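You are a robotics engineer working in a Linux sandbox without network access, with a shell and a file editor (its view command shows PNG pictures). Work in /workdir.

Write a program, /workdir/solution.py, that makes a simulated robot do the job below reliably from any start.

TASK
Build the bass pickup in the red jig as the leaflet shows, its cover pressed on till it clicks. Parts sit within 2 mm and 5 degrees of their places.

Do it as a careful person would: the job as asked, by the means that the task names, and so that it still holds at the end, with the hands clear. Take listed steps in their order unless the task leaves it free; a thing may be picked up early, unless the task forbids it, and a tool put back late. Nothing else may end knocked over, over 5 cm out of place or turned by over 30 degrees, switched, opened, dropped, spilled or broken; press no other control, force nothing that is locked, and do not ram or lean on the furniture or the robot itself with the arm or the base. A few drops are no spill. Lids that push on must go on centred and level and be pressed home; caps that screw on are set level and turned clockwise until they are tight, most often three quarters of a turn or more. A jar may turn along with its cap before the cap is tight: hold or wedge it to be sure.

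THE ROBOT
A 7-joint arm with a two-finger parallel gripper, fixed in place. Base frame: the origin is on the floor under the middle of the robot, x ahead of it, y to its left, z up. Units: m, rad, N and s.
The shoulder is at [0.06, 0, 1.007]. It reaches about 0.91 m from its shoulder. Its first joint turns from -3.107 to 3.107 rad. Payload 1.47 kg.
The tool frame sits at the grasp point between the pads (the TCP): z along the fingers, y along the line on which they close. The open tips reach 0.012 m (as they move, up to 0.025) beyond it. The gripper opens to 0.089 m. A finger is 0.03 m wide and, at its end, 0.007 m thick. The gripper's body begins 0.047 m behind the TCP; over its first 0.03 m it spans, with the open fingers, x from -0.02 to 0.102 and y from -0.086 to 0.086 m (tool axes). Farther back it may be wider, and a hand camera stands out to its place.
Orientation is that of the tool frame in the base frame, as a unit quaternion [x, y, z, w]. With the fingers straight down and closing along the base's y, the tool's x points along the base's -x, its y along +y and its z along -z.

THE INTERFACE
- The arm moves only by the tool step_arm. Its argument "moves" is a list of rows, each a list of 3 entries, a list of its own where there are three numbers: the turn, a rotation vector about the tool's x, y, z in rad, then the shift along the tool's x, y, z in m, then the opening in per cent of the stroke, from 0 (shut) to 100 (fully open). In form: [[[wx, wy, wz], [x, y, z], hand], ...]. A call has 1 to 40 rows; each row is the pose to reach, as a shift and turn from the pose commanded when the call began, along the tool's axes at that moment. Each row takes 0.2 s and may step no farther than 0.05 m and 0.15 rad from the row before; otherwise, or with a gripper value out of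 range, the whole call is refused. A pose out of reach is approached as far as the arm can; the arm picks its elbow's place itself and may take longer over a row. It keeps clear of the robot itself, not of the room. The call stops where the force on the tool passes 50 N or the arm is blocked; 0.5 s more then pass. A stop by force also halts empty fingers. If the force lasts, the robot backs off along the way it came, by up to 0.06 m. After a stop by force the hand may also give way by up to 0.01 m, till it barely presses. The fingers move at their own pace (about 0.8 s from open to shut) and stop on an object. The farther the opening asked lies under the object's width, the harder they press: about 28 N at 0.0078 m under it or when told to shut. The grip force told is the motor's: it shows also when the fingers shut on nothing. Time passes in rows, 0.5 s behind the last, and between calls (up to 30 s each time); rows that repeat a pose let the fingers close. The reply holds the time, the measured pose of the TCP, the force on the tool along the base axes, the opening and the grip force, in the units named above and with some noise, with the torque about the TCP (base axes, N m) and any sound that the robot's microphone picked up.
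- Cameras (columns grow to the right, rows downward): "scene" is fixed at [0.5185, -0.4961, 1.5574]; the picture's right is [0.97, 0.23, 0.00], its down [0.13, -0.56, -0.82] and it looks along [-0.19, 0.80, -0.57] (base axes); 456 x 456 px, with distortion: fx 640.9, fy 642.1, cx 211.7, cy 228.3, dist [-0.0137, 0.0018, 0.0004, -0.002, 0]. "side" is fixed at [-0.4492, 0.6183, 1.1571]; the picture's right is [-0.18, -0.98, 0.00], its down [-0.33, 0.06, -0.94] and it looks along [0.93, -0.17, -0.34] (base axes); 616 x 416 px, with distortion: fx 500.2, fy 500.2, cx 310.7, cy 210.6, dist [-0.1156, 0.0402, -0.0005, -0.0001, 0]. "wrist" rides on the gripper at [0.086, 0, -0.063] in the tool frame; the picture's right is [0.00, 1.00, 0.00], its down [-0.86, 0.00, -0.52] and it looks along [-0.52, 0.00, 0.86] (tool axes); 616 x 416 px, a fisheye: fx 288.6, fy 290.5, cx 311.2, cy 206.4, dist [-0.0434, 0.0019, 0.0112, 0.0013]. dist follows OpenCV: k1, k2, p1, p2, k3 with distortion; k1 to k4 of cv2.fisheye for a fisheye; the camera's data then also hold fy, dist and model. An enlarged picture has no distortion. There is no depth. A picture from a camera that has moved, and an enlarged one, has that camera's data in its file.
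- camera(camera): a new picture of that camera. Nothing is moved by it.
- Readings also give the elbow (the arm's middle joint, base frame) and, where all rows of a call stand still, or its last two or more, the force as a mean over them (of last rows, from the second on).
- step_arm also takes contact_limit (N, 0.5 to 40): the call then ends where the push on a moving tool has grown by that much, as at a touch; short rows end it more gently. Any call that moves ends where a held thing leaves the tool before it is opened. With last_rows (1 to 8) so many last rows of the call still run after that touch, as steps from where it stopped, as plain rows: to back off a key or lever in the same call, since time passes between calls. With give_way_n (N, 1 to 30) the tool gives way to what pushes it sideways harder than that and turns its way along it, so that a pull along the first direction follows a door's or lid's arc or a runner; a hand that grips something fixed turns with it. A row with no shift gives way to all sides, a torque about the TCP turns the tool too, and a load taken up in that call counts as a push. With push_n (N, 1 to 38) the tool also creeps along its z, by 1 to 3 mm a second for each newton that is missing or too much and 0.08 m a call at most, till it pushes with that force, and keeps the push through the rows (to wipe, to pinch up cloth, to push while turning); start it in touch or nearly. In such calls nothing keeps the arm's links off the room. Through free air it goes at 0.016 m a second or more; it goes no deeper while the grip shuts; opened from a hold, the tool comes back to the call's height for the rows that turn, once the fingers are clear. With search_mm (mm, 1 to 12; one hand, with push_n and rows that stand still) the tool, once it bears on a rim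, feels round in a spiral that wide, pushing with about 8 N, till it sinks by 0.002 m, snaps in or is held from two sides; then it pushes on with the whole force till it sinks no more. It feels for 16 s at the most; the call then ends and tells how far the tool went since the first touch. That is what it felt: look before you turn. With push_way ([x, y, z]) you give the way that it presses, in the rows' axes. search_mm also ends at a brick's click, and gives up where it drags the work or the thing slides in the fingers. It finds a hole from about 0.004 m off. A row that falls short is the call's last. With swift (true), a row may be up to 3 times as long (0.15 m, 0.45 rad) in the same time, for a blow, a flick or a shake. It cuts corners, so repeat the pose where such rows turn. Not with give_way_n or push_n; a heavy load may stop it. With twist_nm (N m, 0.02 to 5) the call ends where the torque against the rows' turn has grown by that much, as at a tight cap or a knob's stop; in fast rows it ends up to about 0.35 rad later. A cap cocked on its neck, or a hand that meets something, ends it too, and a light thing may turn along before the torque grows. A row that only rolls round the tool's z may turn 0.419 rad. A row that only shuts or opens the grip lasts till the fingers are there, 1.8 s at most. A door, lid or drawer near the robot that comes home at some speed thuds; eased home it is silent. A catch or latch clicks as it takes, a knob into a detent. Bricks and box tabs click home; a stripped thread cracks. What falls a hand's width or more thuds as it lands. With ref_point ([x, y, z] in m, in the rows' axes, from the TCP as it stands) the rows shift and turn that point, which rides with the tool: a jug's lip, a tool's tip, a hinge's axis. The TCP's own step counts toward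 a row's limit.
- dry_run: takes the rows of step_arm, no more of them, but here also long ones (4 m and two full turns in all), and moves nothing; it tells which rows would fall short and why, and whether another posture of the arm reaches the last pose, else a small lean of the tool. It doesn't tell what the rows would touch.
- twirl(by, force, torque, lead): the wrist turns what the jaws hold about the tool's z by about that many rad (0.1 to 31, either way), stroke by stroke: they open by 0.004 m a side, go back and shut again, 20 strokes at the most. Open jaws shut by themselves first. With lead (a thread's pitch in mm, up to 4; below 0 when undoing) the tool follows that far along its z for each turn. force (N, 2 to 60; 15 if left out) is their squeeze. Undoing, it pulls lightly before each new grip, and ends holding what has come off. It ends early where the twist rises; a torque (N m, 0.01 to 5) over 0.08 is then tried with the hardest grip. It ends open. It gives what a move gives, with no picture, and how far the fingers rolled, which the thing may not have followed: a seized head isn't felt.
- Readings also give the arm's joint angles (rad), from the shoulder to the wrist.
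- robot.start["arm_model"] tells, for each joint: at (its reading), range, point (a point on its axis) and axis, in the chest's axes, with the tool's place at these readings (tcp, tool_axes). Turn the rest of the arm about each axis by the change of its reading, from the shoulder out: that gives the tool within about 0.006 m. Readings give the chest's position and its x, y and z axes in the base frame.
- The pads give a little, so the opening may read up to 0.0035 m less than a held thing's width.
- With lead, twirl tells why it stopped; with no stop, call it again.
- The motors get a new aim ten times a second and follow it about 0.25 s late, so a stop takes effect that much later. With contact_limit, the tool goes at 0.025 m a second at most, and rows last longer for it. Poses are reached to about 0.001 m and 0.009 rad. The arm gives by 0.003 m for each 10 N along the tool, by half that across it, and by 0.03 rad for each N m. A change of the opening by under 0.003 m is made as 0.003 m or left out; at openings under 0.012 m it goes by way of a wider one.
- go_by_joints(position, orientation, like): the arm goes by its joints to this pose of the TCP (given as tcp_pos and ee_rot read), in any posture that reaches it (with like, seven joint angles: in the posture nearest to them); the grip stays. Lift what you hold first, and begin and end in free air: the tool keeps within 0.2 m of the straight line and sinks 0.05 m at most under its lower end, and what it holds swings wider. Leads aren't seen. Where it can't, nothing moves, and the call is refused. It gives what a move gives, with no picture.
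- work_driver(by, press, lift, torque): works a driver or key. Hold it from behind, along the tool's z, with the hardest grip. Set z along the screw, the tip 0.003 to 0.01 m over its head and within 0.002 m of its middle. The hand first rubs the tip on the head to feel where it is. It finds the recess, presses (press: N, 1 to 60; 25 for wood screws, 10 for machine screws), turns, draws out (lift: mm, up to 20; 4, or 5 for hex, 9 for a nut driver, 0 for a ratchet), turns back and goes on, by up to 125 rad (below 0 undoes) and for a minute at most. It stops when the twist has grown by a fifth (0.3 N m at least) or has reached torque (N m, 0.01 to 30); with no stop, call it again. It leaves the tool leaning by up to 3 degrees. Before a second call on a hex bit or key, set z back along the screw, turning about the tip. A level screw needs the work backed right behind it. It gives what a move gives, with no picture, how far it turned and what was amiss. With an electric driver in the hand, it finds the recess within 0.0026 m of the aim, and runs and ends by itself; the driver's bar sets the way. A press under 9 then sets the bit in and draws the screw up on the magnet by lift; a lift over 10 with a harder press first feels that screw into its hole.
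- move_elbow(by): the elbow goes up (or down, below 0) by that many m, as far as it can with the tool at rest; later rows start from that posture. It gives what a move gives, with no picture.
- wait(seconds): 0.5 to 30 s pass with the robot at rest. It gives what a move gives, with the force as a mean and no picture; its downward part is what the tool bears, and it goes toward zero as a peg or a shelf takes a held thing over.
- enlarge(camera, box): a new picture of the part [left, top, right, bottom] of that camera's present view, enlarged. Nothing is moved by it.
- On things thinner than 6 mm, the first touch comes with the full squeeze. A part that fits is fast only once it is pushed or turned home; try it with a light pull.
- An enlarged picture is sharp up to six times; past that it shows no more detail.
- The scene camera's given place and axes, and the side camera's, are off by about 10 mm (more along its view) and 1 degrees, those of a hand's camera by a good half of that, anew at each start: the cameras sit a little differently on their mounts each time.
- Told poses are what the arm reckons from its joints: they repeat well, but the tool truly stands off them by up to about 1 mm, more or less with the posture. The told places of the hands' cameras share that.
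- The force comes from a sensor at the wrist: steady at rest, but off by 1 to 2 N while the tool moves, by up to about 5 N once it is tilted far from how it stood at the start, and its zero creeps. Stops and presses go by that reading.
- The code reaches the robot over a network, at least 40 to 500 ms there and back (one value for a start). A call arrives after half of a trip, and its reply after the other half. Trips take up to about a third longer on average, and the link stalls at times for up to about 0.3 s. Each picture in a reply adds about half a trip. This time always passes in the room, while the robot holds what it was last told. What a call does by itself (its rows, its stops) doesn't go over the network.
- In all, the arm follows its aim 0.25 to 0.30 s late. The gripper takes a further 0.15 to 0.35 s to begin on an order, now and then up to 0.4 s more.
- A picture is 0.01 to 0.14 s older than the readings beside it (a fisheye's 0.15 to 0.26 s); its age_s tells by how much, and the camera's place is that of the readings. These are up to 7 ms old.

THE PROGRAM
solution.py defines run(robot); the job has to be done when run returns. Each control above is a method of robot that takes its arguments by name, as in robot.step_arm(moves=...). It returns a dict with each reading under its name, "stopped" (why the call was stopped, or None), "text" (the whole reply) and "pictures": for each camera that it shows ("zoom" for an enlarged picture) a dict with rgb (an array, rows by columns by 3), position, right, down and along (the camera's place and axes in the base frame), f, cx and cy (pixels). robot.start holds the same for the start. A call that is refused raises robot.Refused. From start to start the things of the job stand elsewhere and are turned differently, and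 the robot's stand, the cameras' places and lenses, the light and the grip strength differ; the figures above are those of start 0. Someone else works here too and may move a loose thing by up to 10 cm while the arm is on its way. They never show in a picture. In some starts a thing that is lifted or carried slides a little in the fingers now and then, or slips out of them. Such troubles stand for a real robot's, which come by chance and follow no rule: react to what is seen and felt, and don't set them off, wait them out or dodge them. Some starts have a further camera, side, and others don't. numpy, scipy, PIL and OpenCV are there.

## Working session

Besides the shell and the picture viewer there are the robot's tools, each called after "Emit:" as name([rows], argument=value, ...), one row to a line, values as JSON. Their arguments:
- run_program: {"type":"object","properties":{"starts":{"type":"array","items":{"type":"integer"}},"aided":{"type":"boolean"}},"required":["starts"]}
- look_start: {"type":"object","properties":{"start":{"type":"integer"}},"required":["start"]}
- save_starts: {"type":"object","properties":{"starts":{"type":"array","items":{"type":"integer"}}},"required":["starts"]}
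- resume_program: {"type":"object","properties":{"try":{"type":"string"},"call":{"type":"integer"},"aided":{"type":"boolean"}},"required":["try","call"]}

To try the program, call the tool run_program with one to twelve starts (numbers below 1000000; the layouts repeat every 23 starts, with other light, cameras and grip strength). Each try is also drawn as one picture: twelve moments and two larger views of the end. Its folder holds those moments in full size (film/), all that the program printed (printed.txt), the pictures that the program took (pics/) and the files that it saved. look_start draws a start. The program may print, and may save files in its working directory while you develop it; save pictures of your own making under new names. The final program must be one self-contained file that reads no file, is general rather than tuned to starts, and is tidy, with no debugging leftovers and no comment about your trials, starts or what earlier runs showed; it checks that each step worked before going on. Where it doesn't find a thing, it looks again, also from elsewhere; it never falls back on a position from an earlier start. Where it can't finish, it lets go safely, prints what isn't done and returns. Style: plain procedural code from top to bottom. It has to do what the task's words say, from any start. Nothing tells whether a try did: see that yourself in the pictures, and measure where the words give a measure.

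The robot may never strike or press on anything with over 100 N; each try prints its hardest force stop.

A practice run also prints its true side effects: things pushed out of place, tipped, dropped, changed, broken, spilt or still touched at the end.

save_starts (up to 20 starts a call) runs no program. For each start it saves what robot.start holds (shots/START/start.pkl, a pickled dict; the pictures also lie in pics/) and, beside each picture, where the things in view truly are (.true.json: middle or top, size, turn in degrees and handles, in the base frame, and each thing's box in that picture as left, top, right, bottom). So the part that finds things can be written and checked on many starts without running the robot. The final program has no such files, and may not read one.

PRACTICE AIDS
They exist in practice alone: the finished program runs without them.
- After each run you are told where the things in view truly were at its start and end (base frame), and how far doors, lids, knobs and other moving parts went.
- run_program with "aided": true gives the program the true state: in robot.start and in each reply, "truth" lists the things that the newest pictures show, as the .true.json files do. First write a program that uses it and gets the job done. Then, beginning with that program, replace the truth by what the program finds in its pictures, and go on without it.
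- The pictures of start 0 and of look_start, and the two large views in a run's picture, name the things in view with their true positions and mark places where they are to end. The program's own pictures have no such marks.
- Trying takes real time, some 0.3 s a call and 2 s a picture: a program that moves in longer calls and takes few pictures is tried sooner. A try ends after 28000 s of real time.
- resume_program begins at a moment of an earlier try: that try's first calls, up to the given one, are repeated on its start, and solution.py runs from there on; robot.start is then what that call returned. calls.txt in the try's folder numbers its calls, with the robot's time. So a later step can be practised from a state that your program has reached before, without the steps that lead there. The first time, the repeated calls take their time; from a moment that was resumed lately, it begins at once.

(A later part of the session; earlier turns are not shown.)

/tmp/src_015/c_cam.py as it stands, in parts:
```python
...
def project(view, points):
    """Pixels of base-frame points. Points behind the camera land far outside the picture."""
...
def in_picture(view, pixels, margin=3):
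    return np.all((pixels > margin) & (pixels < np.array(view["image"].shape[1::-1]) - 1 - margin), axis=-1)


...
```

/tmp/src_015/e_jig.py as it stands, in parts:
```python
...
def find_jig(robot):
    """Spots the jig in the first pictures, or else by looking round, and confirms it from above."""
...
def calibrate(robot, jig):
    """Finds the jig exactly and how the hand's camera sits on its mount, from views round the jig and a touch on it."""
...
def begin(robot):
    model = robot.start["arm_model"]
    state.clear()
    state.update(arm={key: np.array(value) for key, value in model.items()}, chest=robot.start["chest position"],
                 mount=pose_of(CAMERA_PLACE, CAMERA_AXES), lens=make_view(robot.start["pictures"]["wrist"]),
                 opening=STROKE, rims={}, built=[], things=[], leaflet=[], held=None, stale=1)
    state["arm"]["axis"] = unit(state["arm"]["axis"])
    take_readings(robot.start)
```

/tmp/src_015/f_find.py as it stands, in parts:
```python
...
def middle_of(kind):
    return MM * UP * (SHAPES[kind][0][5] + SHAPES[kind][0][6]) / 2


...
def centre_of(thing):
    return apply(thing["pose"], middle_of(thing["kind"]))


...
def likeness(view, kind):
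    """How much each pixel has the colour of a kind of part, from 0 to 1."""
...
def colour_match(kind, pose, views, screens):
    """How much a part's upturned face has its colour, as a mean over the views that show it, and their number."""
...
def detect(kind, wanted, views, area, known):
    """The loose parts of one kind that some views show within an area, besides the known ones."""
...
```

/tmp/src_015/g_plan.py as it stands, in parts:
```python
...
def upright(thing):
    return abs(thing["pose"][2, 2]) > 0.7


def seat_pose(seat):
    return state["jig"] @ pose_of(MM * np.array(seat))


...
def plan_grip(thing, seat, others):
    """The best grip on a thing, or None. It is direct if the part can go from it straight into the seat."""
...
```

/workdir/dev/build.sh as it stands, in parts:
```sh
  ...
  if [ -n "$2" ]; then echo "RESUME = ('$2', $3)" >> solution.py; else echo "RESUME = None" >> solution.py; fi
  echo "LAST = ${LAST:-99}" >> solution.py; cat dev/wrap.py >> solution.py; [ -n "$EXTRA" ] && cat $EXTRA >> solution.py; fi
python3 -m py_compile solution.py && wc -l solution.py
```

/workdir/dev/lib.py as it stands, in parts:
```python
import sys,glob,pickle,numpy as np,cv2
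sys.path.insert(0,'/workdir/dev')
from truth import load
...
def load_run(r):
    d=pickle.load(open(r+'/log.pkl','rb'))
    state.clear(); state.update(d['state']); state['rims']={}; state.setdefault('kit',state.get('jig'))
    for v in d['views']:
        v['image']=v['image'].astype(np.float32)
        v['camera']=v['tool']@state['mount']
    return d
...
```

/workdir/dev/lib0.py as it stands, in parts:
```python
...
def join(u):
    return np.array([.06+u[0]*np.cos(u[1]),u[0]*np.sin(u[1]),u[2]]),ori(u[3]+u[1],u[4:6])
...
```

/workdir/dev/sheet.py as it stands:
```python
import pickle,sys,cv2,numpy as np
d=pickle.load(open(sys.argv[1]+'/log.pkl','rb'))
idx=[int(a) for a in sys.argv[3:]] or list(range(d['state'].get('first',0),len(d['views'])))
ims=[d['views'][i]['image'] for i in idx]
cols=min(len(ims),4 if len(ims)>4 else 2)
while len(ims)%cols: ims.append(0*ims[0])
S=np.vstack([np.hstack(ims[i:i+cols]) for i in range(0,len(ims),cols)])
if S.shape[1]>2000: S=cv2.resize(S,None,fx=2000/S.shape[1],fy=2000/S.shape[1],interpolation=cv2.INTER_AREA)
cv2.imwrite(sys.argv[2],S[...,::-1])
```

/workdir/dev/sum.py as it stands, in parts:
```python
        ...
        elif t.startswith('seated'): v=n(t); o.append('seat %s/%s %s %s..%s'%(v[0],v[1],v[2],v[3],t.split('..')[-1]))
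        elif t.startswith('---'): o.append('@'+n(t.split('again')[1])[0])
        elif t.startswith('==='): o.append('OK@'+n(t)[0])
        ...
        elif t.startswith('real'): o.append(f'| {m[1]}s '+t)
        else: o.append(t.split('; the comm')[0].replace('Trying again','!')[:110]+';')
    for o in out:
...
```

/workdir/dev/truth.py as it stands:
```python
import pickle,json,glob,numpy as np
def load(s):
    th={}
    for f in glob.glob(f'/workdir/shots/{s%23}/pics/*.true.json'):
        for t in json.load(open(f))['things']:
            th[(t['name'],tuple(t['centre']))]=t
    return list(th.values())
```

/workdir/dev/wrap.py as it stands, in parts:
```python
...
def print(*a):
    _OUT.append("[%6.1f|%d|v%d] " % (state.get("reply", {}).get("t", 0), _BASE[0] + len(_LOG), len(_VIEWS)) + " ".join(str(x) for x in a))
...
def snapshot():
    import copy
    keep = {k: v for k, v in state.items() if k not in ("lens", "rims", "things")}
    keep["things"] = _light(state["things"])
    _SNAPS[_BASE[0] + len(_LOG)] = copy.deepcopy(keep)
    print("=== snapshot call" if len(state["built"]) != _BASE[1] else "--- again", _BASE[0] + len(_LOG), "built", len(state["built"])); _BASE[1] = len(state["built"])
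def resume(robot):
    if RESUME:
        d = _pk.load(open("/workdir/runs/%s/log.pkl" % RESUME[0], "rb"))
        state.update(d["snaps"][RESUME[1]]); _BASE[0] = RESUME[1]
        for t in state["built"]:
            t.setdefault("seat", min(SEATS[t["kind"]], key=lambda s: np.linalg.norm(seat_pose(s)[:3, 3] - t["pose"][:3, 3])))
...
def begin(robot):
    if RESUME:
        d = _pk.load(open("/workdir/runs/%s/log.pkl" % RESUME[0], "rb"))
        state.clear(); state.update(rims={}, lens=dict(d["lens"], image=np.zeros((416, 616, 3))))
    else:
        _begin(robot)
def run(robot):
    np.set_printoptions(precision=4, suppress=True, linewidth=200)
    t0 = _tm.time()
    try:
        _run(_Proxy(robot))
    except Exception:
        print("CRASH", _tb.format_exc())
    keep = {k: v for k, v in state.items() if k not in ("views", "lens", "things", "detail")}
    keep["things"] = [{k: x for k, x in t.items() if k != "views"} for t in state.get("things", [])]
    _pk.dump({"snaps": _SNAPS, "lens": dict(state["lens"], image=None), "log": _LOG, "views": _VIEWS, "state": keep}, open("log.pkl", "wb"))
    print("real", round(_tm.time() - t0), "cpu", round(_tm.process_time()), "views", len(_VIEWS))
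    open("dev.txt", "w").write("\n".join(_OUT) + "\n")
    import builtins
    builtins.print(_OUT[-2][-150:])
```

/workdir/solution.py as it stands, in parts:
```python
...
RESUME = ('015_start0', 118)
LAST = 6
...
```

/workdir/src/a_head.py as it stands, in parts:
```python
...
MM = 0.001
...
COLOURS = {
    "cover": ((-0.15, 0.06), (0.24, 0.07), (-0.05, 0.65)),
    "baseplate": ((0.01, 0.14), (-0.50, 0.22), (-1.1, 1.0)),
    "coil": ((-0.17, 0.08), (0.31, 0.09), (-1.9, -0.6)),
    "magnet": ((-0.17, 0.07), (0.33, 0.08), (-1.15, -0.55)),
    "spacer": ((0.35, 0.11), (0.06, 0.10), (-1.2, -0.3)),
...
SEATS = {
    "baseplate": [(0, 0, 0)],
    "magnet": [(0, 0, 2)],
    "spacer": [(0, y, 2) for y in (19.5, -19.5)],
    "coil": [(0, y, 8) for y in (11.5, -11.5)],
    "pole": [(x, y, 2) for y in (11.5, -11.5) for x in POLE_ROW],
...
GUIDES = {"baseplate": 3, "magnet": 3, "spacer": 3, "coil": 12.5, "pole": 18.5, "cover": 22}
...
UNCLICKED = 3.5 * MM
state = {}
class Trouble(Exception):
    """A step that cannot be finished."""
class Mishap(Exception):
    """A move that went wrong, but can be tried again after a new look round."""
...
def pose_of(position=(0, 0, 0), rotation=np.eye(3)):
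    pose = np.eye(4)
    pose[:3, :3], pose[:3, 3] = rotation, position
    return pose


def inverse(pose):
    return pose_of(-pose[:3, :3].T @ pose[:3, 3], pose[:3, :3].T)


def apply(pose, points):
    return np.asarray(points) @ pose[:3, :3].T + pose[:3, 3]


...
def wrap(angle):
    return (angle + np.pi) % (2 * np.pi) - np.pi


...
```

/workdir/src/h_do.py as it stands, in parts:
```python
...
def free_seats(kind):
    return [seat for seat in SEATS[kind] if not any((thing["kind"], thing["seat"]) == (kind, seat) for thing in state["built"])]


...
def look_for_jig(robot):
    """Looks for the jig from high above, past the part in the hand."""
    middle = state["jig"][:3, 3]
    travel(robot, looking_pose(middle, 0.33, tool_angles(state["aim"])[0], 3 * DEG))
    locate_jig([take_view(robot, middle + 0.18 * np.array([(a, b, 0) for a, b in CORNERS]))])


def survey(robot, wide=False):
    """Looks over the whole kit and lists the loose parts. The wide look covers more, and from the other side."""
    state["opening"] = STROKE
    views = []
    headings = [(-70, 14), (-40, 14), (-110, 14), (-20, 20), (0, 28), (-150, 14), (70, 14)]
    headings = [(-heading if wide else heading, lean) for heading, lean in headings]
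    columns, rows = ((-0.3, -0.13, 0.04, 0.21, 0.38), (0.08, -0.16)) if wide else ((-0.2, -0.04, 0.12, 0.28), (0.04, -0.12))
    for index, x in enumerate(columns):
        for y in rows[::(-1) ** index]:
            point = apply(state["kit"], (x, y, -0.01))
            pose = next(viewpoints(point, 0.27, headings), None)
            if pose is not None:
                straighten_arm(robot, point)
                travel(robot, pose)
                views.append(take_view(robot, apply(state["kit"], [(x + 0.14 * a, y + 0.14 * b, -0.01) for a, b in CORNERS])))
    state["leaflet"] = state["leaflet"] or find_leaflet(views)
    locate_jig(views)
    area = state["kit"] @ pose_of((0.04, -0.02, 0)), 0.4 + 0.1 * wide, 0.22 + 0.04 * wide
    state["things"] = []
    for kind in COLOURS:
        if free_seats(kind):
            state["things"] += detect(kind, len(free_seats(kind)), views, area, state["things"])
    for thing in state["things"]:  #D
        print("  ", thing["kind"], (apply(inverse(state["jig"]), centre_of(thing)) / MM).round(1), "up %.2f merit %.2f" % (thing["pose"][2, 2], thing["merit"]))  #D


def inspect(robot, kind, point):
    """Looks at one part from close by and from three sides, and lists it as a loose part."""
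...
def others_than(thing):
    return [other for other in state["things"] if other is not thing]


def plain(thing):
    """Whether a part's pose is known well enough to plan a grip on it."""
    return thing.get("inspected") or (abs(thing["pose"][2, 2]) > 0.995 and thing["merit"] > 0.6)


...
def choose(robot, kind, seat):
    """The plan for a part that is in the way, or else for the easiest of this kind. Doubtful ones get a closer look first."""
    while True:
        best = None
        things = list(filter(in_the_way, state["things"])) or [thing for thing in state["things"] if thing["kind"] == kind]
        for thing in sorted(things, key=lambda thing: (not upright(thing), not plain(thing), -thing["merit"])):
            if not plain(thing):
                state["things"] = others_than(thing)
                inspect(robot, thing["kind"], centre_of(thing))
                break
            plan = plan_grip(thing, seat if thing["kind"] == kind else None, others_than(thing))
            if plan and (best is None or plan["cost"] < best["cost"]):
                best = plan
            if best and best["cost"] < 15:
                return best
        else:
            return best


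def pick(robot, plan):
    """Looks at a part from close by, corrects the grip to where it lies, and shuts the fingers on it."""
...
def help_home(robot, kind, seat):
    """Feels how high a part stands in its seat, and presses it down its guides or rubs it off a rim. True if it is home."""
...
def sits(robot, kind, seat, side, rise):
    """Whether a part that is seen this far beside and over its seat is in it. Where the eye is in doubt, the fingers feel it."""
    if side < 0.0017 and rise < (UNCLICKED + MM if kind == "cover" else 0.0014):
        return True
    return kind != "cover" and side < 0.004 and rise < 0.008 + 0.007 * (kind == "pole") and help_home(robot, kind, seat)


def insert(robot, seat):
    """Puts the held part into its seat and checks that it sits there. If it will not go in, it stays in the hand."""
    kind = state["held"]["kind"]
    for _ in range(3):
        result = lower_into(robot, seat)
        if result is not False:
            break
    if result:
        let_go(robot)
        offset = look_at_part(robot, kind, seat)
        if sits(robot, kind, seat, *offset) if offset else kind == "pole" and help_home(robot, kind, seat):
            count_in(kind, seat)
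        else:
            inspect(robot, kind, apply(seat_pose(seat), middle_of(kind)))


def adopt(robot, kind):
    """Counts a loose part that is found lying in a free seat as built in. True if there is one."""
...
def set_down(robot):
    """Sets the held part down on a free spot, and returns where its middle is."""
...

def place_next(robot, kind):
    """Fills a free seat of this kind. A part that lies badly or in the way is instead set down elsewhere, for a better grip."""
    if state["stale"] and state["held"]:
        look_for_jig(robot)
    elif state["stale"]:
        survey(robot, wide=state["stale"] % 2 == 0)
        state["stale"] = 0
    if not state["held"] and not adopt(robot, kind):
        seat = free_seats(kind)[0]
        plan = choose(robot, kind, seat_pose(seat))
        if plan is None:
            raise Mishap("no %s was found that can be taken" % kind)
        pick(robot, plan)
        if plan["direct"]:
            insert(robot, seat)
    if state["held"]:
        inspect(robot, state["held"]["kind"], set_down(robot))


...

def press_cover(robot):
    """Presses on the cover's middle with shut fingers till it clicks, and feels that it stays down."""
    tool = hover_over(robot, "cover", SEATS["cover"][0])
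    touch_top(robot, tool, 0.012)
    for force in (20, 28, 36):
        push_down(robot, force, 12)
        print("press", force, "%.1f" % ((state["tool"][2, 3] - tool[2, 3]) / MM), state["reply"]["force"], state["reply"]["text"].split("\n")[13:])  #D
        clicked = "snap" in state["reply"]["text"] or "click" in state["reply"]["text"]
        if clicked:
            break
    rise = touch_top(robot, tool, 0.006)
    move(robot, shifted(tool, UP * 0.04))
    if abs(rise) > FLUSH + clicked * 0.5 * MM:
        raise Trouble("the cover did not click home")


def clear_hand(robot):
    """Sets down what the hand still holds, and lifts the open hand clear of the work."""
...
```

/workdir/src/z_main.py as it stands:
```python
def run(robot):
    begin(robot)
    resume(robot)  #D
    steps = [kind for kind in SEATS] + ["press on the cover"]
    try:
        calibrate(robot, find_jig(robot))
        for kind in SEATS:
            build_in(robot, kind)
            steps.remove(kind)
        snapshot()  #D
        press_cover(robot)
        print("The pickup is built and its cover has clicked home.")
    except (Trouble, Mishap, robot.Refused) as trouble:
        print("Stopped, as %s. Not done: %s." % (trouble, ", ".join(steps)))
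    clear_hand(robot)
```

View /tmp/s.png

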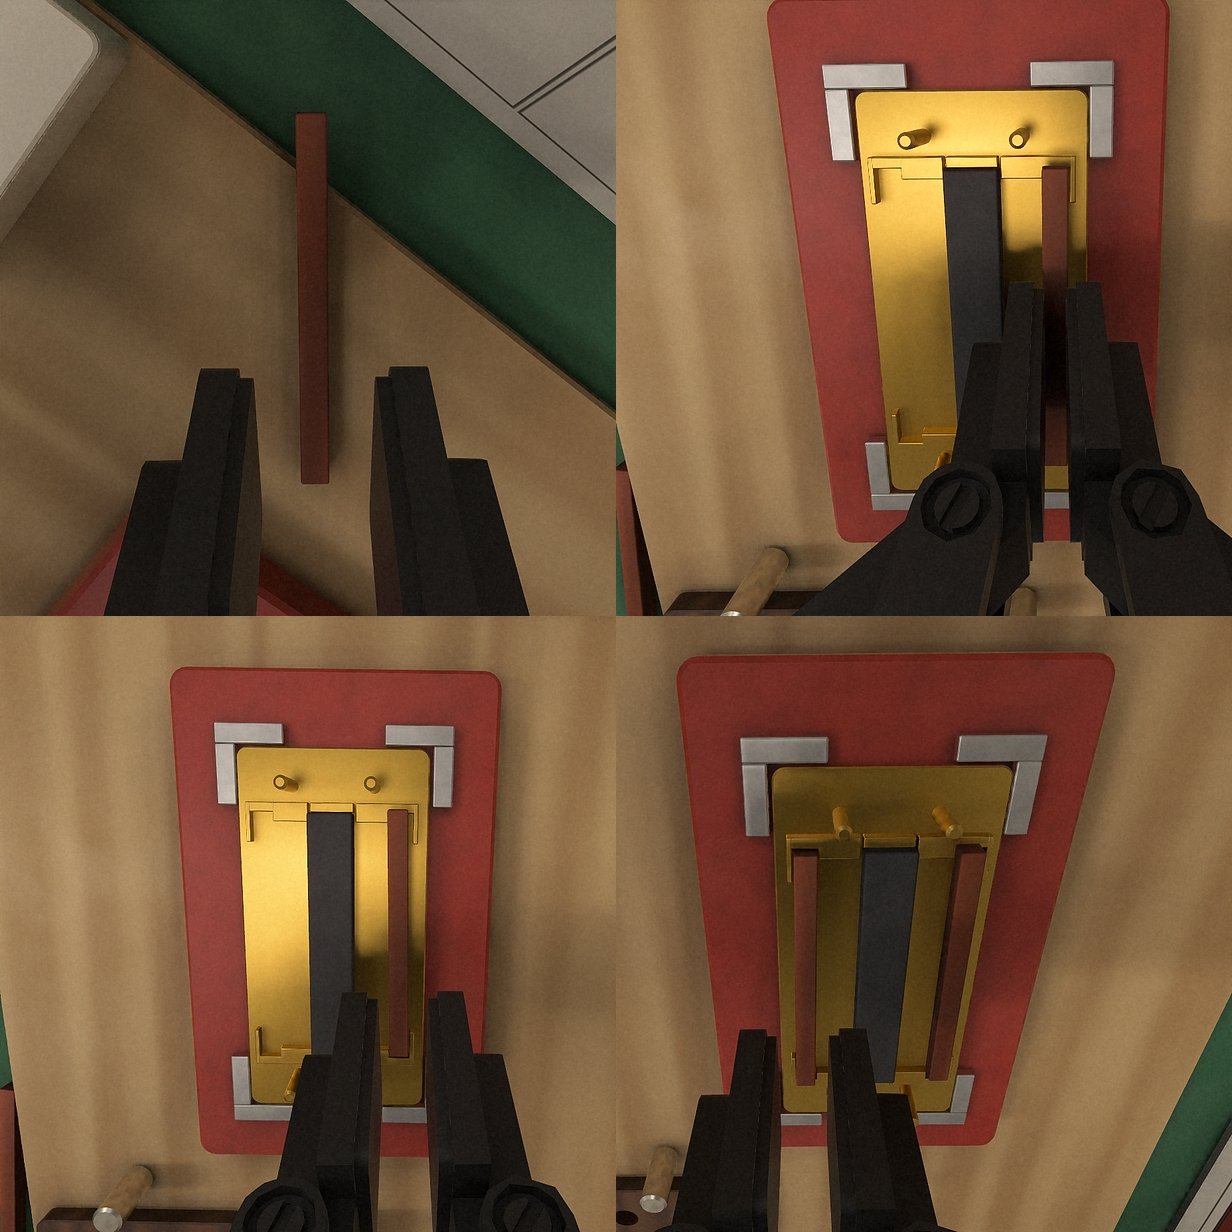

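```bash
cd /workdir; python3 - <<'E'
def sub(path, a, b, n=1):
    s=open(path).read(); assert s.count(a)>=1, (path,a); open(path,'w').write(s.replace(a,b,n))
H='src/h_do.py'
sub(H,'''    """Whether a part that is seen this far beside and over its seat is in it. Where the eye is in doubt, the fingers feel it."""
    if side < 0.0017 and rise < (UNCLICKED + MM if kind == "cover" else 0.0014):
''','''    """Whether a part that is seen this far beside and over its seat is in it. Low or doubtful parts are also felt."""
    if GUIDES[kind] > 4 and side < 0.0017 and rise < (UNCLICKED + MM if kind == "cover" else 0.0016):
''')
sub(H,'''            plan = plan_grip(thing, seat if thing["kind"] == kind else None, others_than(thing))''',
'''            plan = plan_grip(thing, seat if thing["kind"] == kind and not thing.get("tried") else None, others_than(thing))''')
sub(H,'''        else:
            inspect(robot, kind, apply(seat_pose(seat), middle_of(kind)))
''','''        else:
            state["doubt"] = kind == "coil"
            inspect(robot, kind, apply(seat_pose(seat), middle_of(kind)))
''')
s=open(H).read()
i=s.index('def place_next('); j=s.index('def press_cover(')
s=s[:i]+'''def check_bed(robot):
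    """Feels whether the magnet and the spacers are still home, as far as no coil lies on them."""
    state["doubt"] = False
    covered = [thing["seat"][1] for thing in state["built"] if thing["kind"] == "coil"]
    for thing in state["built"][1:]:
        if all(y * thing["seat"][1] < 0 for y in covered) and not help_home(robot, thing["kind"], thing["seat"]):
            state["built"] = [other for other in state["built"] if other is not thing]
            raise Mishap("a %s has left its seat" % thing["kind"])


def place_next(robot, kind):
    """Fills a free seat of this kind. A part that lies badly or in the way is instead set down elsewhere, for a better grip."""
    if state["stale"] and state["held"]:
        look_for_jig(robot)
    elif state["stale"]:
        survey(robot, wide=state["stale"] % 2 == 0)
        state["stale"] = 0
    if not state["held"] and not adopt(robot, kind):
        if state["doubt"] and not any(map(in_the_way, state["things"])):
            check_bed(robot)
        seat = free_seats(kind)[0]
        plan = choose(robot, kind, seat_pose(seat))
        if plan is None:
            raise Mishap("no %s was found that can be taken" % kind)
        pick(robot, plan)
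        if plan["direct"]:
            insert(robot, seat)
    if state["held"]:
        inspect(robot, state["held"]["kind"], set_down(robot))


def open_steps():
    return [kind for kind in SEATS if free_seats(kind)]


def build(robot):
    """Puts the parts in, step by step. After a mishap the kit is looked over anew, every other time more widely."""
    most, attempts, mishaps = 0, 0, 0
    while open_steps():
        snapshot()  #D
        if len(state["built"]) >= LAST: raise Trouble("LAST")  #D
        try:
            place_next(robot, open_steps()[0])
        except (Mishap, robot.Refused) as mishap:
            print("Looking again, as %s." % mishap)
            mishaps += 1
            state["stale"] = mishaps
        attempts += 1
        if len(state["built"]) > most:
            most, attempts, mishaps = len(state["built"]), 0, 0
        if attempts == 12:
            raise Trouble("a %s could not be put in" % open_steps()[0])


'''+s[j:]
open(H,'w').write(s)
open('src/z_main.py','w').write('''def run(robot):
    begin(robot)
    resume(robot)  #D
    try:
        calibrate(robot, find_jig(robot))
        build(robot)
        snapshot()  #D
        press_cover(robot)
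        print("The pickup is built and its cover is pressed home.")
    except (Trouble, Mishap, robot.Refused) as trouble:
        print("Stopped, as %s. Not done: %s." % (trouble, ", ".join(open_steps() + ["pressing the cover on"])))
    clear_hand(robot)
''')
sub('src/e_jig.py','held=None, stale=1)','held=None, stale=1, doubt=False)')
sub('dev/wrap.py','_BASE[0] = RESUME[1]\n','_BASE[0] = RESUME[1]; state.setdefault("doubt", False)\n')
sub('dev/sum.py',"replace('Trying again','!')","replace('Looking again, as','!')")
sub('dev/sum.py',"        elif t.startswith('---'):","        elif t.startswith('touch'): o.append('T'+n(t)[0])\n        elif t.startswith('helped'): o.append('H'+n(t)[0])\n        elif t.startswith('---'):")
sub('dev/sum.py',"seat \\S+ \\S+ \\S+ OK@","seat \\S+ \\S+ \\S+( T\\S+)? OK@")
E
cat > /tmp/stand.py <<'E'

def build(robot):
    survey(robot); state["stale"] = 0
    for n in range(8):
        snapshot()
        lying = [t for t in state["things"] if t["kind"] == "pole" and not upright(t)]
        if not lying: break
        try:
            t = lying[0]
            if not plain(t):
                state["things"] = others_than(t); inspect(robot, "pole", centre_of(t)); t = state["things"][-1]
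                if upright(t): continue
            plan = plan_grip(t, seat_pose(SEATS["pole"][0]), others_than(t))
            if plan is None:
                print("NO PLAN"); state["things"] = others_than(t); continue
            pick(robot, plan)
            inspect(robot, "pole", set_down(robot))
        except Mishap as m:
            print("Looking again, as", m); survey(robot)
    raise Trouble("END lying %d poles %d" % (len(lying), sum(t["kind"] == "pole" for t in state["things"])))
E
cp /tmp/stand.py dev/stand.py; EXTRA=dev/stand.py bash dev/build.sh dev
```

```text
1652 solution.py
```

Emit:
run_program(starts=[2,4,10,18])

```text
start 2: the program ran to its end; ended at 163 s after 77 calls; force stops 0; side effects: none; picture: runs/017_start2/film.png
truly, at the start (base frame, m): brass baseplate middle [0.396, 0.532, 0.756], turned -5.0 degrees; bar magnet middle [0.522, 0.46, 0.758], turned -90.0 degrees; wooden spacer middle [0.491, 0.46, 0.758], turned -90.0 degrees; wound coil middle [0.572, 0.079, 0.754], turned 10.0 degrees; wooden spacer middle [0.429, 0.442, 0.758], turned 70.0 degrees; wound coil middle [0.535, -0.023, 0.746], turned -44.0 degrees; steel pole piece middle [0.493, 0.138, 0.759], turned 156.0 degrees; steel pole piece middle [0.587, 0.184, 0.759], turned -13.0 degrees; steel pole piece middle [0.632, 0.005, 0.751], turned -159.0 degrees; steel pole piece middle [0.369, 0.026, 0.751], turned -81.0 degrees; steel pole piece middle [0.644, 0.233, 0.745], turned -90.0 degrees; steel pole piece middle [0.588, 0.126, 0.759], turned 38.0 degrees; steel pole piece middle [0.345, 0.084, 0.751], turned -70.0 degrees; steel pole piece middle [0.311, -0.009, 0.751], turned 42.0 degrees; white pickup cover middle [0.602, 0.46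, 0.759], turned -90.0 degrees; red pickup jig middle [0.515, 0.28, 0.755], turned -90.0 degrees
truly, at the end (base frame, m): brass baseplate middle [0.396, 0.532, 0.756], turned -5.0 degrees; bar magnet middle [0.522, 0.46, 0.758], turned -90.0 degrees; wooden spacer middle [0.491, 0.46, 0.758], turned -90.0 degrees; wound coil middle [0.572, 0.079, 0.754], turned 10.0 degrees; wooden spacer middle [0.429, 0.442, 0.758], turned 70.0 degrees; wound coil middle [0.535, -0.023, 0.746], turned -44.0 degrees; steel pole piece middle [0.493, 0.138, 0.759], turned 156.0 degrees; steel pole piece middle [0.587, 0.184, 0.759], turned -13.0 degrees; steel pole piece middle [0.632, 0.005, 0.751], turned -159.0 degrees; steel pole piece middle [0.369, 0.026, 0.751], turned -81.0 degrees; steel pole piece middle [0.444, 0.379, 0.759], turned -61.0 degrees; steel pole piece middle [0.588, 0.126, 0.759], turned 38.0 degrees; steel pole piece middle [0.345, 0.084, 0.751], turned -70.0 degrees; steel pole piece middle [0.311, -0.009, 0.751], turned 42.0 degrees; white pickup cover middle [0.602, 0.46, 0.759], turned -90.0 degrees; red pickup jig middle [0.515, 0.28, 0.755], turned -90.0 degrees
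[ 158.6|75|v28] Stopped, as END lying 0 poles 8. Not done: baseplate, magnet, spacer, coil, pole, cover, pressing the cover on.

start 4: the program ran to its end; ended at 144 s after 79 calls; force stops 0; side effects: none; picture: runs/017_start4/film.png
truly, at the start (base frame, m): brass baseplate middle [0.124, 0.633, 0.763], turned -45.0 degrees; bar magnet middle [0.185, 0.694, 0.758], turned -45.0 degrees; wooden spacer middle [0.039, 0.667, 0.743], turned 65.0 degrees; wound coil middle [0.355, 0.259, 0.746], turned -22.0 degrees; wooden spacer middle [0.413, 0.598, 0.751], turned 139.0 degrees; wound coil middle [0.561, 0.468, 0.754], turned -40.0 degrees; steel pole piece middle [0.274, 0.411, 0.745], turned -44.0 degrees; steel pole piece middle [0.394, 0.443, 0.759], turned -157.0 degrees; steel pole piece middle [0.454, 0.276, 0.751], turned 29.0 degrees; steel pole piece middle [0.54, 0.392, 0.751], turned -4.0 degrees; steel pole piece middle [0.419, 0.498, 0.759], turned 174.0 degrees; steel pole piece middle [0.442, 0.456, 0.759], turned -103.0 degrees; steel pole piece middle [0.557, 0.363, 0.751], turned -119.0 degrees; steel pole piece middle [0.531, 0.3, 0.751], turned 105.0 degrees; white pickup cover middle [0.242, 0.751, 0.759], turned -45.0 degrees; red pickup jig middle [0.308, 0.562, 0.755], turned -45.0 degrees
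truly, at the end (base frame, m): brass baseplate middle [0.124, 0.633, 0.763], turned -45.0 degrees; bar magnet middle [0.185, 0.694, 0.758], turned -45.0 degrees; wooden spacer middle [0.039, 0.667, 0.743], turned 65.0 degrees; wound coil middle [0.355, 0.259, 0.746], turned -22.0 degrees; wooden spacer middle [0.413, 0.598, 0.751], turned 139.0 degrees; wound coil middle [0.561, 0.468, 0.754], turned -40.0 degrees; steel pole piece middle [0.13, 0.526, 0.751], turned -23.0 degrees; steel pole piece middle [0.394, 0.443, 0.759], turned -157.0 degrees; steel pole piece middle [0.454, 0.276, 0.751], turned 29.0 degrees; steel pole piece middle [0.54, 0.392, 0.751], turned -4.0 degrees; steel pole piece middle [0.419, 0.498, 0.759], turned 174.0 degrees; steel pole piece middle [0.442, 0.456, 0.759], turned -103.0 degrees; steel pole piece middle [0.557, 0.363, 0.751], turned -119.0 degrees; steel pole piece middle [0.531, 0.3, 0.751], turned 105.0 degrees; white pickup cover middle [0.242, 0.751, 0.759], turned -45.0 degrees; red pickup jig middle [0.308, 0.562, 0.755], turned -45.0 degrees
[ 141.4|77|v27] Stopped, as END lying 0 poles 8. Not done: baseplate, magnet, spacer, coil, pole, cover, pressing the cover on.

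start 10: the program ran to its end; ended at 178 s after 81 calls; force stops 0; side effects: none; picture: runs/017_start10/film.png
truly, at the start (base frame, m): brass baseplate middle [0.017, 0.608, 0.76], turned -150.0 degrees; bar magnet middle [0.115, 0.694, 0.758], turned -45.0 degrees; wooden spacer middle [0.208, 0.447, 0.751], turned 154.0 degrees; wound coil middle [0.376, 0.454, 0.754], turned -45.0 degrees; wooden spacer middle [0.066, 0.748, 0.751], turned -155.0 degrees; wound coil middle [0.417, 0.495, 0.754], turned -45.0 degrees; steel pole piece middle [0.314, 0.665, 0.748], turned -121.0 degrees; steel pole piece middle [0.408, 0.545, 0.759], turned 58.0 degrees; steel pole piece middle [0.397, 0.328, 0.751], turned 147.0 degrees; steel pole piece middle [0.493, 0.355, 0.751], turned 138.0 degrees; steel pole piece middle [0.272, 0.458, 0.759], turned 64.0 degrees; steel pole piece middle [0.385, 0.573, 0.759], turned 163.0 degrees; steel pole piece middle [0.443, 0.412, 0.759], turned 163.0 degrees; steel pole piece middle [0.311, 0.269, 0.751], turned -33.0 degrees; white pickup cover middle [0.171, 0.751, 0.759], turned -45.0 degrees; red pickup jig middle [0.237, 0.562, 0.755], turned -45.0 degrees
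truly, at the end (base frame, m): brass baseplate middle [0.017, 0.608, 0.76], turned -150.0 degrees; bar magnet middle [0.115, 0.694, 0.758], turned -45.0 degrees; wooden spacer middle [0.208, 0.447, 0.751], turned 154.0 degrees; wound coil middle [0.376, 0.454, 0.754], turned -45.0 degrees; wooden spacer middle [0.066, 0.748, 0.751], turned -155.0 degrees; wound coil middle [0.417, 0.495, 0.754], turned -45.0 degrees; steel pole piece middle [0.059, 0.526, 0.751], turned 46.0 degrees; steel pole piece middle [0.408, 0.545, 0.759], turned 58.0 degrees; steel pole piece middle [0.397, 0.328, 0.751], turned 147.0 degrees; steel pole piece middle [0.493, 0.355, 0.751], turned 138.0 degrees; steel pole piece middle [0.272, 0.458, 0.759], turned 64.0 degrees; steel pole piece middle [0.385, 0.573, 0.759], turned 163.0 degrees; steel pole piece middle [0.443, 0.412, 0.759], turned 163.0 degrees; steel pole piece middle [0.311, 0.269, 0.751], turned -33.0 degrees; white pickup cover middle [0.171, 0.751, 0.759], turned -45.0 degrees; red pickup jig middle [0.237, 0.562, 0.755], turned -45.0 degrees
[ 174.0|79|v28] Stopped, as END lying 0 poles 8. Not done: baseplate, magnet, spacer, coil, pole, cover, pressing the cover on.

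start 18: the program ran to its end; ended at 160 s after 80 calls; force stops 0; side effects: none; picture: runs/017_start18/film.png
truly, at the start (base frame, m): brass baseplate middle [0.04, 0.619, 0.763], turned 103.0 degrees; bar magnet middle [0.27, 0.677, 0.751], turned -43.0 degrees; wooden spacer middle [0.093, 0.672, 0.758], turned -45.0 degrees; wound coil middle [0.455, 0.309, 0.746], turned -102.0 degrees; wooden spacer middle [0.136, 0.716, 0.758], turned -45.0 degrees; wound coil middle [0.502, 0.449, 0.75], turned 64.0 degrees; steel pole piece middle [0.33, 0.503, 0.759], turned 128.0 degrees; steel pole piece middle [0.207, 0.411, 0.745], turned -45.0 degrees; steel pole piece middle [0.409, 0.412, 0.759], turned -144.0 degrees; steel pole piece middle [0.4, 0.34, 0.751], turned 177.0 degrees; steel pole piece middle [0.116, 0.7, 0.759], turned -44.0 degrees; steel pole piece middle [0.344, 0.462, 0.759], turned -66.0 degrees; steel pole piece middle [0.322, 0.194, 0.751], turned 118.0 degrees; steel pole piece middle [0.463, 0.522, 0.745], turned -45.0 degrees; white pickup cover middle [0.171, 0.751, 0.759], turned -45.0 degrees; red pickup jig middle [0.237, 0.562, 0.755], turned -45.0 degrees
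truly, at the end (base frame, m): brass baseplate middle [0.04, 0.619, 0.763], turned 103.0 degrees; bar magnet middle [0.27, 0.677, 0.751], turned -43.0 degrees; wooden spacer middle [0.093, 0.672, 0.758], turned -45.0 degrees; wound coil middle [0.455, 0.309, 0.746], turned -102.0 degrees; wooden spacer middle [0.136, 0.716, 0.758], turned -45.0 degrees; wound coil middle [0.502, 0.449, 0.75], turned 64.0 degrees; steel pole piece middle [0.33, 0.503, 0.759], turned 128.0 degrees; steel pole piece middle [0.207, 0.411, 0.745], turned -45.0 degrees; steel pole piece middle [0.409, 0.412, 0.759], turned -144.0 degrees; steel pole piece middle [0.4, 0.34, 0.751], turned 177.0 degrees; steel pole piece middle [0.116, 0.7, 0.759], turned -44.0 degrees; steel pole piece middle [0.344, 0.462, 0.759], turned -66.0 degrees; steel pole piece middle [0.322, 0.194, 0.751], turned 118.0 degrees; steel pole piece middle [0.061, 0.527, 0.751], turned -167.0 degrees; white pickup cover middle [0.171, 0.751, 0.759], turned -45.0 degrees; red pickup jig middle [0.237, 0.562, 0.755], turned -45.0 degrees
[ 156.6|78|v28] Stopped, as END lying 0 poles 7. Not done: baseplate, magnet, spacer, coil, pole, cover, pressing the cover on.
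```

```bash
cd /workdir; python3 dev/sum.py '017_*' | cut -c1-420; grep "   pole" runs/017_start18/dev.txt | cut -c20-; python3 dev/sheet.py runs/017_start18 /tmp/s.png 5 6 7 8 9 10 11 12
```

```text
## 017_start10
OK@41 inspected pole [-17.5 127 -11.8] up [-0.94 0 0.35] merit 0.71 off [0.2 -0.2 0.7];
49/v19 pole [9.4 10 24 0 4.2 4] s0.82 cl-0.8 set down pole [-99.8 -149.7 -14.5] up [-1 -0.01 0] dz 0.8 [-0.1, 1.0, 1.0]; inspected pole [-99.4 -148.8 -15.5] up [-1 0 -0] merit 0.79 off [0.9 0.3 -1]; @62
66/v24 pole None s0.78 cl-0.2 set down pole [-99.6 -150 -8.6] up [0 -0 -1] dz 0.5 [-0.2, 0.3, 0.2]; inspected pole [-99.7 -151.2 -9.1] up [-0 0 1] merit 0.85 off [-0.8 -0.8 -0.5]; @79 Stopped, as END lying 0 poles 8 Not done: baseplate, magnet, spacer, coil, pole, cover, pressing the cover on.; | 177.8s real 310 cpu 24 views 28
## 017_start18
OK@41 inspected pole [188.5 131.6 -15] up [-1 0 0.02] merit 0.82 off [0.1 -0.1 0.5];
49/v19 pole [9.4 7 32 0 4.2 4] s0.80 cl-0.2 HOLD 0.88 shift [0.1 -0.2 -0.5] [0.1 -2.2 -0.2] set down pole [-121 -169.8 -14.9] up [-1 0 0.01] dz -0.2 [0.3, -0.1, 0.2]; inspected pole [-120.5 -168.6 -16.1] up [-1 0 -0.01] merit 0.77 off [1.2 0.4 -1.2]; @62
64/v24 pole None s0.79 cl-0.1 set down pole [-100 -150.3 -8.7] up [-0 0 -1] dz 0.5 [-0.1, 0.1, 0.5]; inspected pole [-99.4 -148.9 -8.7] up [-0 0 1] merit 0.85 off [1.5 0.5 -0]; @78 Stopped, as END lying 0 poles 7 Not done: baseplate, magnet, spacer, coil, pole, cover, pressing the cover on.; | 159.8s real 283 cpu 23 views 28
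## 017_start2
OK@39 inspected pole [47.8 128.8 -15.4] up [-1 -0 0] merit 0.90 off [-0.2 -0.2 0];
47/v19 pole [9.4 10 32 0 3.8 4] s0.81 cl0.3 set down pole [-99.8 -70.5 -6.2] up [-1 -0 -0] dz 1.2 [0.0, 0.2, 0.5]; inspected pole [-99.6 -70.4 -7.6] up [-1 0 -0] merit 0.80 off [0.1 -0.3 -1.4]; @60
62/v24 pole None s0.78 cl-0.7 set down pole [-99.5 -69.5 -0.8] up [-0 -0 -1] dz 0.4 [0.5, -0.3, 0.3]; inspected pole [-98.4 -71.2 -1] up [0 -0 1] merit 0.85 off [-1.7 -1.1 -0.1]; @75 Stopped, as END lying 0 poles 8 Not done: baseplate, magnet, spacer, coil, pole, cover, pressing the cover on.; | 162.3s real 287 cpu 22 views 28
## 017_start4
OK@39 inspected pole [82.9 -131.1 -15.4] up [-1 0 0.01] merit 0.85 off [-0.6 -0 -0.1];
47/v18 pole [9.4 -7 0 0 3.8 5.5] s0.83 cl0.3 set down pole [-119.9 -170 -14.5] up [-1 -0 -0] dz 0.9 [0.0, 0.4, 0.7]; inspected pole [-119.5 -170.4 -15.7] up [-1 -0 0] merit 0.82 off [-0.1 -0.6 -1.2]; @60
64/v23 pole None s0.72 cl-0.1 set down pole [-99.7 -149.9 -8.4] up [-0 -0 -1] dz 0.8 [-0.2, 0.3, 0.6]; inspected pole [-99.6 -151.4 -8.8] up [0 0 1] merit 0.84 off [-1 -1.1 -0.4]; @77 Stopped, as END lying 0 poles 8 Not done: baseplate, magnet, spacer, coil, pole, cover, pressing the cover on.; | 144.2s real 269 cpu 22 views 27
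pole [228.8  15.   -1.5] up 1.00 merit 0.83
pole [107.5  24.4  -1.4] up 1.00 merit 0.82
pole [188.3 131.6 -15.5] up 0.00 merit 0.81
pole [272.4 -41.9  -9.4] up 1.00 merit 0.80
pole [147.7   5.2  -1.4] up 1.00 merit 0.80
pole [-183.    12.3   -1. ] up 1.00 merit 0.78
pole [ 321.1 -199.3   -9.2] up 1.00 merit 0.65
```

View /tmp/s.png

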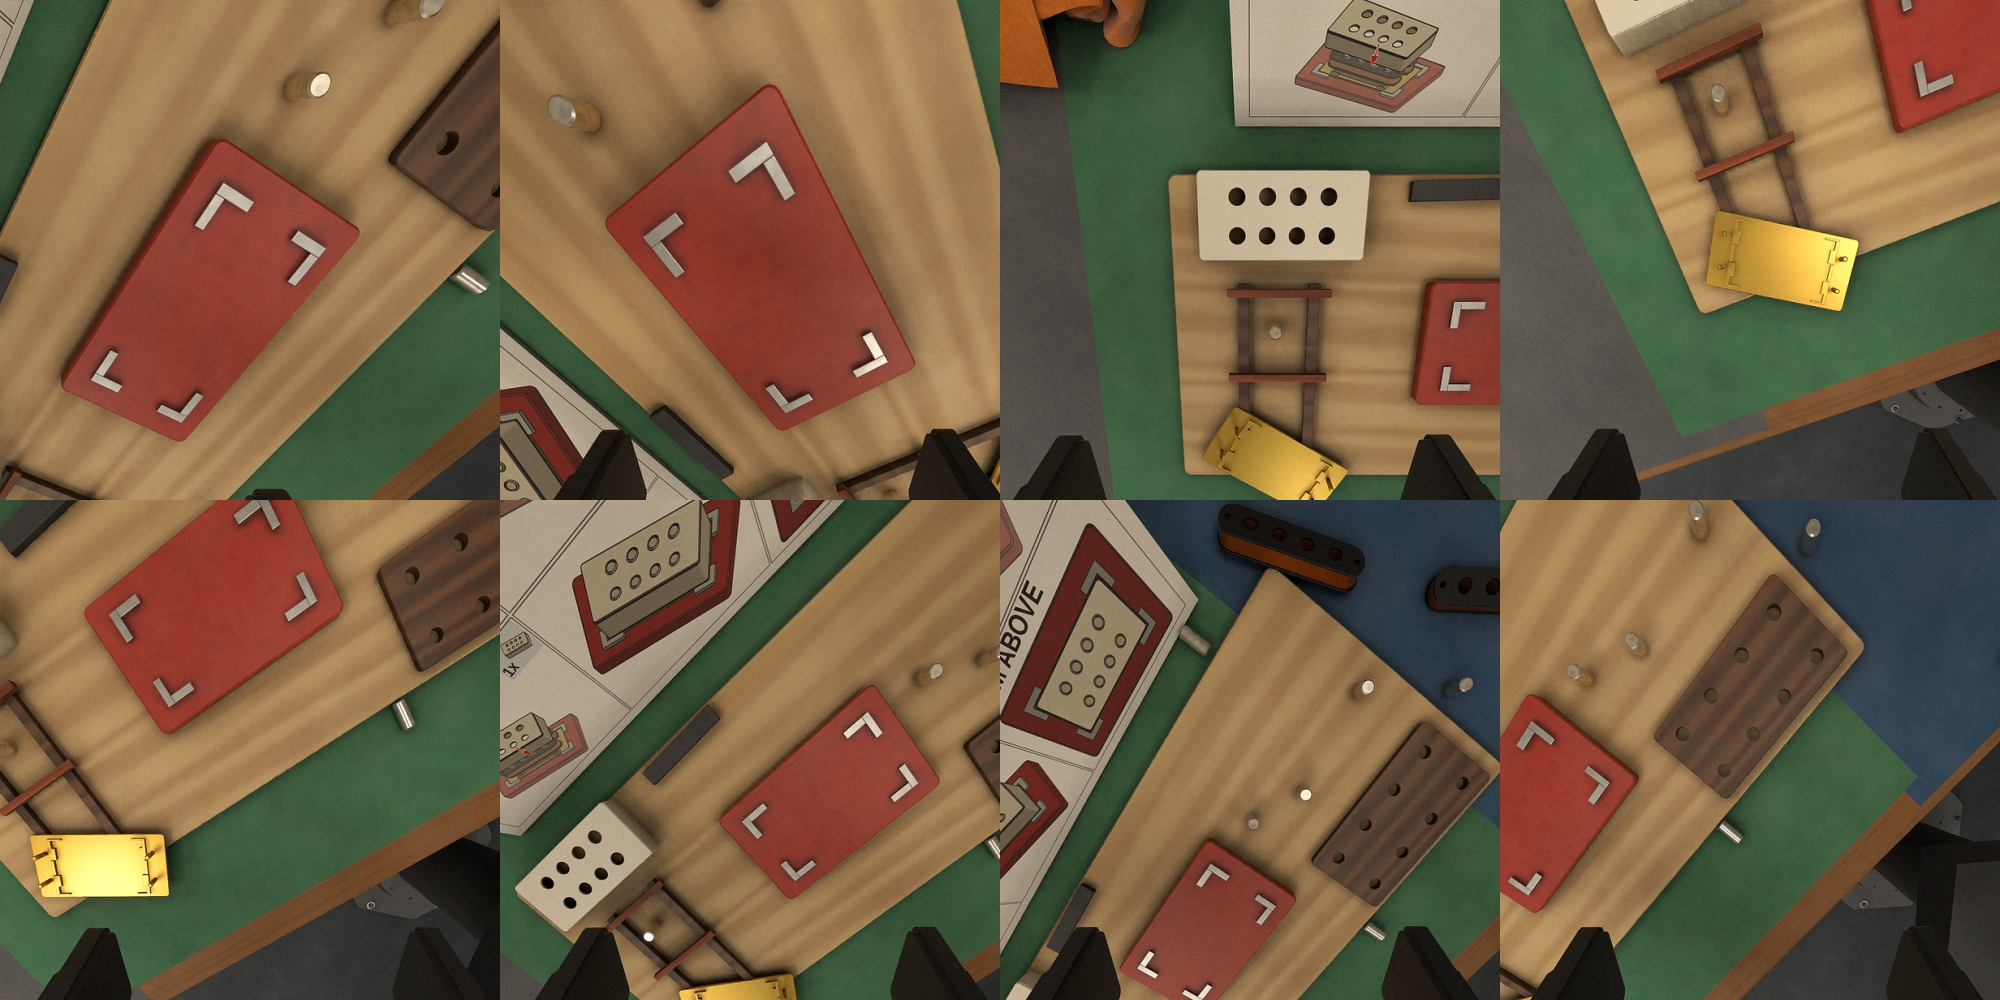

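```bash
cd /workdir; cat dev/lib.py; cat > dev/redet.py <<'E'
# redet.py RUN first last kind : replays the detection on views first..last and lists all options
import sys; sys.path.insert(0,'/workdir/dev')
from lib import *
d=pickle.load(open('/workdir/runs/%s/log.pkl'%sys.argv[1],'rb')); a,b,kind=int(sys.argv[2]),int(sys.argv[3]),sys.argv[4]
state.clear(); state.update(d['state']); views=[dict(v,image=v['image'].astype(np.float32)) for v in d['views'][a:b+1]]
state['built']=views[0]['built']; state['rims']={}
known=[t for t in d['views'][min(b+1,len(d['views'])-1)]['things'] if list(COLOURS).index(t['kind'])<list(COLOURS).index(kind)]
area=state["kit"] @ pose_of((0.04, -0.02, 0)), 0.4, 0.22
import lib
_s=lib.settle_on
def so(kind,posture,centre,yaw,views,screens):
    t=_s(kind,posture,centre,yaw,views,screens)
    print('up' if posture[2,2]>.5 else 'ly',(apply(inverse(state['jig']),centre)/MM).round(0),'merit %.2f'%t['merit'], ((apply(inverse(state['jig']),centre_of(t))/MM).round(0), np.round(colour_match(kind,t['pose'],views,screens),2)) if t['merit'] else '')
    return t
lib.settle_on=so
_c=lib.candidates
def ca(*a):
    r=_c(*a); print('cands',[(tuple((apply(inverse(state['jig']),c[0])/MM).round(0)[:2].astype(int).tolist()),round(float(c[2]),2)) for c in r][:24]); return r
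lib.candidates=ca
for t in lib.detect(kind,len(free_seats(kind)),views,area,known): print('=>',(apply(inverse(state['jig']),centre_of(t))/MM).round(1),'%.2f'%t['merit'])
E
python3 dev/redet.py 017_start18 7 14 pole
```

```text
import sys,glob,pickle,numpy as np,cv2
sys.path.insert(0,'/workdir/dev')
from truth import load
np.set_printoptions(precision=4,suppress=True,linewidth=200)
src=''.join(open(f).read() for f in sorted(glob.glob('/workdir/src/[a-z]_*.py')))
S={}
exec(compile(src,'sol','exec'),S)
globals().update({k:v for k,v in S.items() if not k.startswith('__')})
def load_run(r):
    d=pickle.load(open(r+'/log.pkl','rb'))
    state.clear(); state.update(d['state']); state['rims']={}; state.setdefault('kit',state.get('jig'))
    for v in d['views']:
        v['image']=v['image'].astype(np.float32)
        v['camera']=v['tool']@state['mount']
    return d
def survey(k):
    r=glob.glob(f'/workdir/runs/01[012]_start{46+k}')[0]
    d=load_run(r)
    return d['views'][d['state']['first']:], d['views'][:d['state']['first']]
KIND={'brass baseplate':'baseplate','bar magnet':'magnet','wooden spacer':'spacer','wound coil':'coil','steel pole piece':'pole','white pickup cover':'cover'}
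def truth(k):
    return [dict(t,kind=KIND[t['name']],c=np.array(t['centre'])) for t in load(k) if t['name'] in KIND]
_survey=survey
def survey(k):
    views,cal=_survey(k)
    state['mount'],state['jig']=pickle.load(open('/workdir/dev/recal.pkl','rb'))[k]
    state['kit']=state['jig']
    for v in views+cal: v['camera']=v['tool']@state['mount']
    return views,cal
=> [228.8  15.   -1.5] 0.83
=> [107.5  24.4  -1.4] 0.82
=> [188.3 131.6 -15.5] 0.81
=> [272.4 -41.9  -9.4] 0.80
=> [147.7   5.2  -1.4] 0.80
=> [-183.    12.3   -1. ] 0.78
=> [ 321.1 -199.3   -9.2] 0.65
```

```bash
cd /workdir; sed -i "s/^import lib$//; s/_s=lib.settle_on/_s=S['settle_on']/; s/^lib.settle_on=so/S['settle_on']=so/; s/_c=lib.candidates/_c=S['candidates']/; s/^lib.candidates=ca/S['candidates']=ca/; s/lib.detect/detect/" dev/redet.py; python3 dev/redet.py 017_start18 7 14 pole
```

```text
cands [((228, 14), 0.87), ((272, -42), 0.87), ((321, -199), 0.83), ((107, 24), 0.82), ((-183, 12), 0.8), ((147, 4), 0.79), ((185, 128), 0.39), ((199, 127), 0.39), ((185, 120), 0.37)]
up [228.  14.  -1.] merit 0.83 (array([229.,  15.,  -1.]), array([0.99, 4.  ]))
up [272. -42.  -9.] merit 0.80 (array([272., -42.,  -9.]), array([0.99, 4.  ]))
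up [ 321. -199.   -9.] merit 0.65 (array([ 321., -199.,   -9.]), array([0.96, 1.  ]))
up [107.  24.  -1.] merit 0.82 (array([108.,  24.,  -1.]), array([1., 5.]))
up [-183.   12.   -1.] merit 0.78 (array([-183.,   12.,   -1.]), array([1., 3.]))
up [147.   4.  -1.] merit 0.80 (array([148.,   5.,  -1.]), array([0.95, 4.  ]))
up [185. 128.  -1.] merit 0.31 (array([186., 127.,  -9.]), array([0.5, 2. ]))
up [199. 127.  -1.] merit 0.27 (array([198., 128.,  -3.]), array([0.5, 2. ]))
up [185. 120.  -1.] merit 0.32 (array([186., 120.,  -9.]), array([0.5, 2. ]))
cands [((189, 130), 0.76), ((86, -127), 0.43), ((322, -203), 0.34), ((321, -209), 0.34), ((273, -42), 0.32), ((228, 16), 0.3), ((105, 26), 0.29), ((-184, 14), 0.28), ((197, 124), 0.28)]
ly [189. 130. -15.] merit 0.81 (array([188., 132., -16.]), array([0.99, 2.  ]))
ly [  86. -127.  -15.] merit 0.30 (array([  86., -127.,  -15.]), array([0.39, 4.36]))
ly [ 322. -203.  -15.] merit 0.25 (array([ 321., -204.,  -15.]), array([0.44, 1.  ]))
ly [ 321. -209.  -15.] merit 0.12 (array([ 320., -211.,  -15.]), array([0.28, 1.  ]))
ly [273. -42.   1.] merit 0.17 (array([274., -44., -13.]), array([0.32, 4.  ]))
ly [228.  16.   1.] merit 0.19 (array([228.,  17.,  -5.]), array([0.37, 4.  ]))
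ly [105.  26.   1.] merit 0.20 (array([105.,  26.,  -2.]), array([0.39, 5.  ]))
ly [-184.   14.    1.] merit 0.15 (array([-182.,   15.,   -3.]), array([0.35, 3.08]))
ly [197. 124.   1.] merit 0.21 (array([195., 122.,  -0.]), array([0.36, 2.  ]))
=> [228.8  15.   -1.5] 0.83
=> [107.5  24.4  -1.4] 0.82
=> [188.3 131.6 -15.5] 0.81
=> [272.4 -41.9  -9.4] 0.80
=> [147.7   5.2  -1.4] 0.80
=> [-183.    12.3   -1. ] 0.78
=> [ 321.1 -199.3   -9.2] 0.65
```

```bash
cd /workdir; cat > /tmp/ly.py <<'E'
import sys; sys.path.insert(0,'/workdir/dev')
from lib import *
rows=[]
for r,p in (('017_start18',(86,-127,-15)),('017_start18',(188,131,-15)),('017_start4',(83,-131,-15)),('017_start2',(48,129,-15)),('017_start10',(-17,127,-12))):
    d=load_run('/workdir/runs/'+r); c=apply(state['jig'],MM*np.array(p)); row=[];row2=[]
    for v in d['views'][:18]:
        px=project(v,c)
        if in_picture(v,px,25) and len(row)<9:
            sc=v['focal'][0]/np.linalg.norm(v['camera'][:3,3]-c)*0.02
            M=np.array([[80/sc,0,80-px[0]*80/sc],[0,80/sc,80-px[1]*80/sc]])
            row.append(cv2.warpAffine(v['image'],M,(160,160))); row2.append(np.repeat(cv2.warpAffine(likeness(v,'pole'),M,(160,160))[...,None],3,2))
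    while len(row)<9: row.append(0*row[0]); row2.append(0*row2[0])
    rows+= [np.hstack(row),np.hstack(row2)]
cv2.imwrite('/tmp/s.png',np.vstack(rows)[...,::-1])
E
python3 /tmp/ly.py
```

```text
[ WARN:0@1.437] global loadsave.cpp:1063 imwrite_ Unsupported depth image for selected encoder is fallbacked to CV_8U.
```

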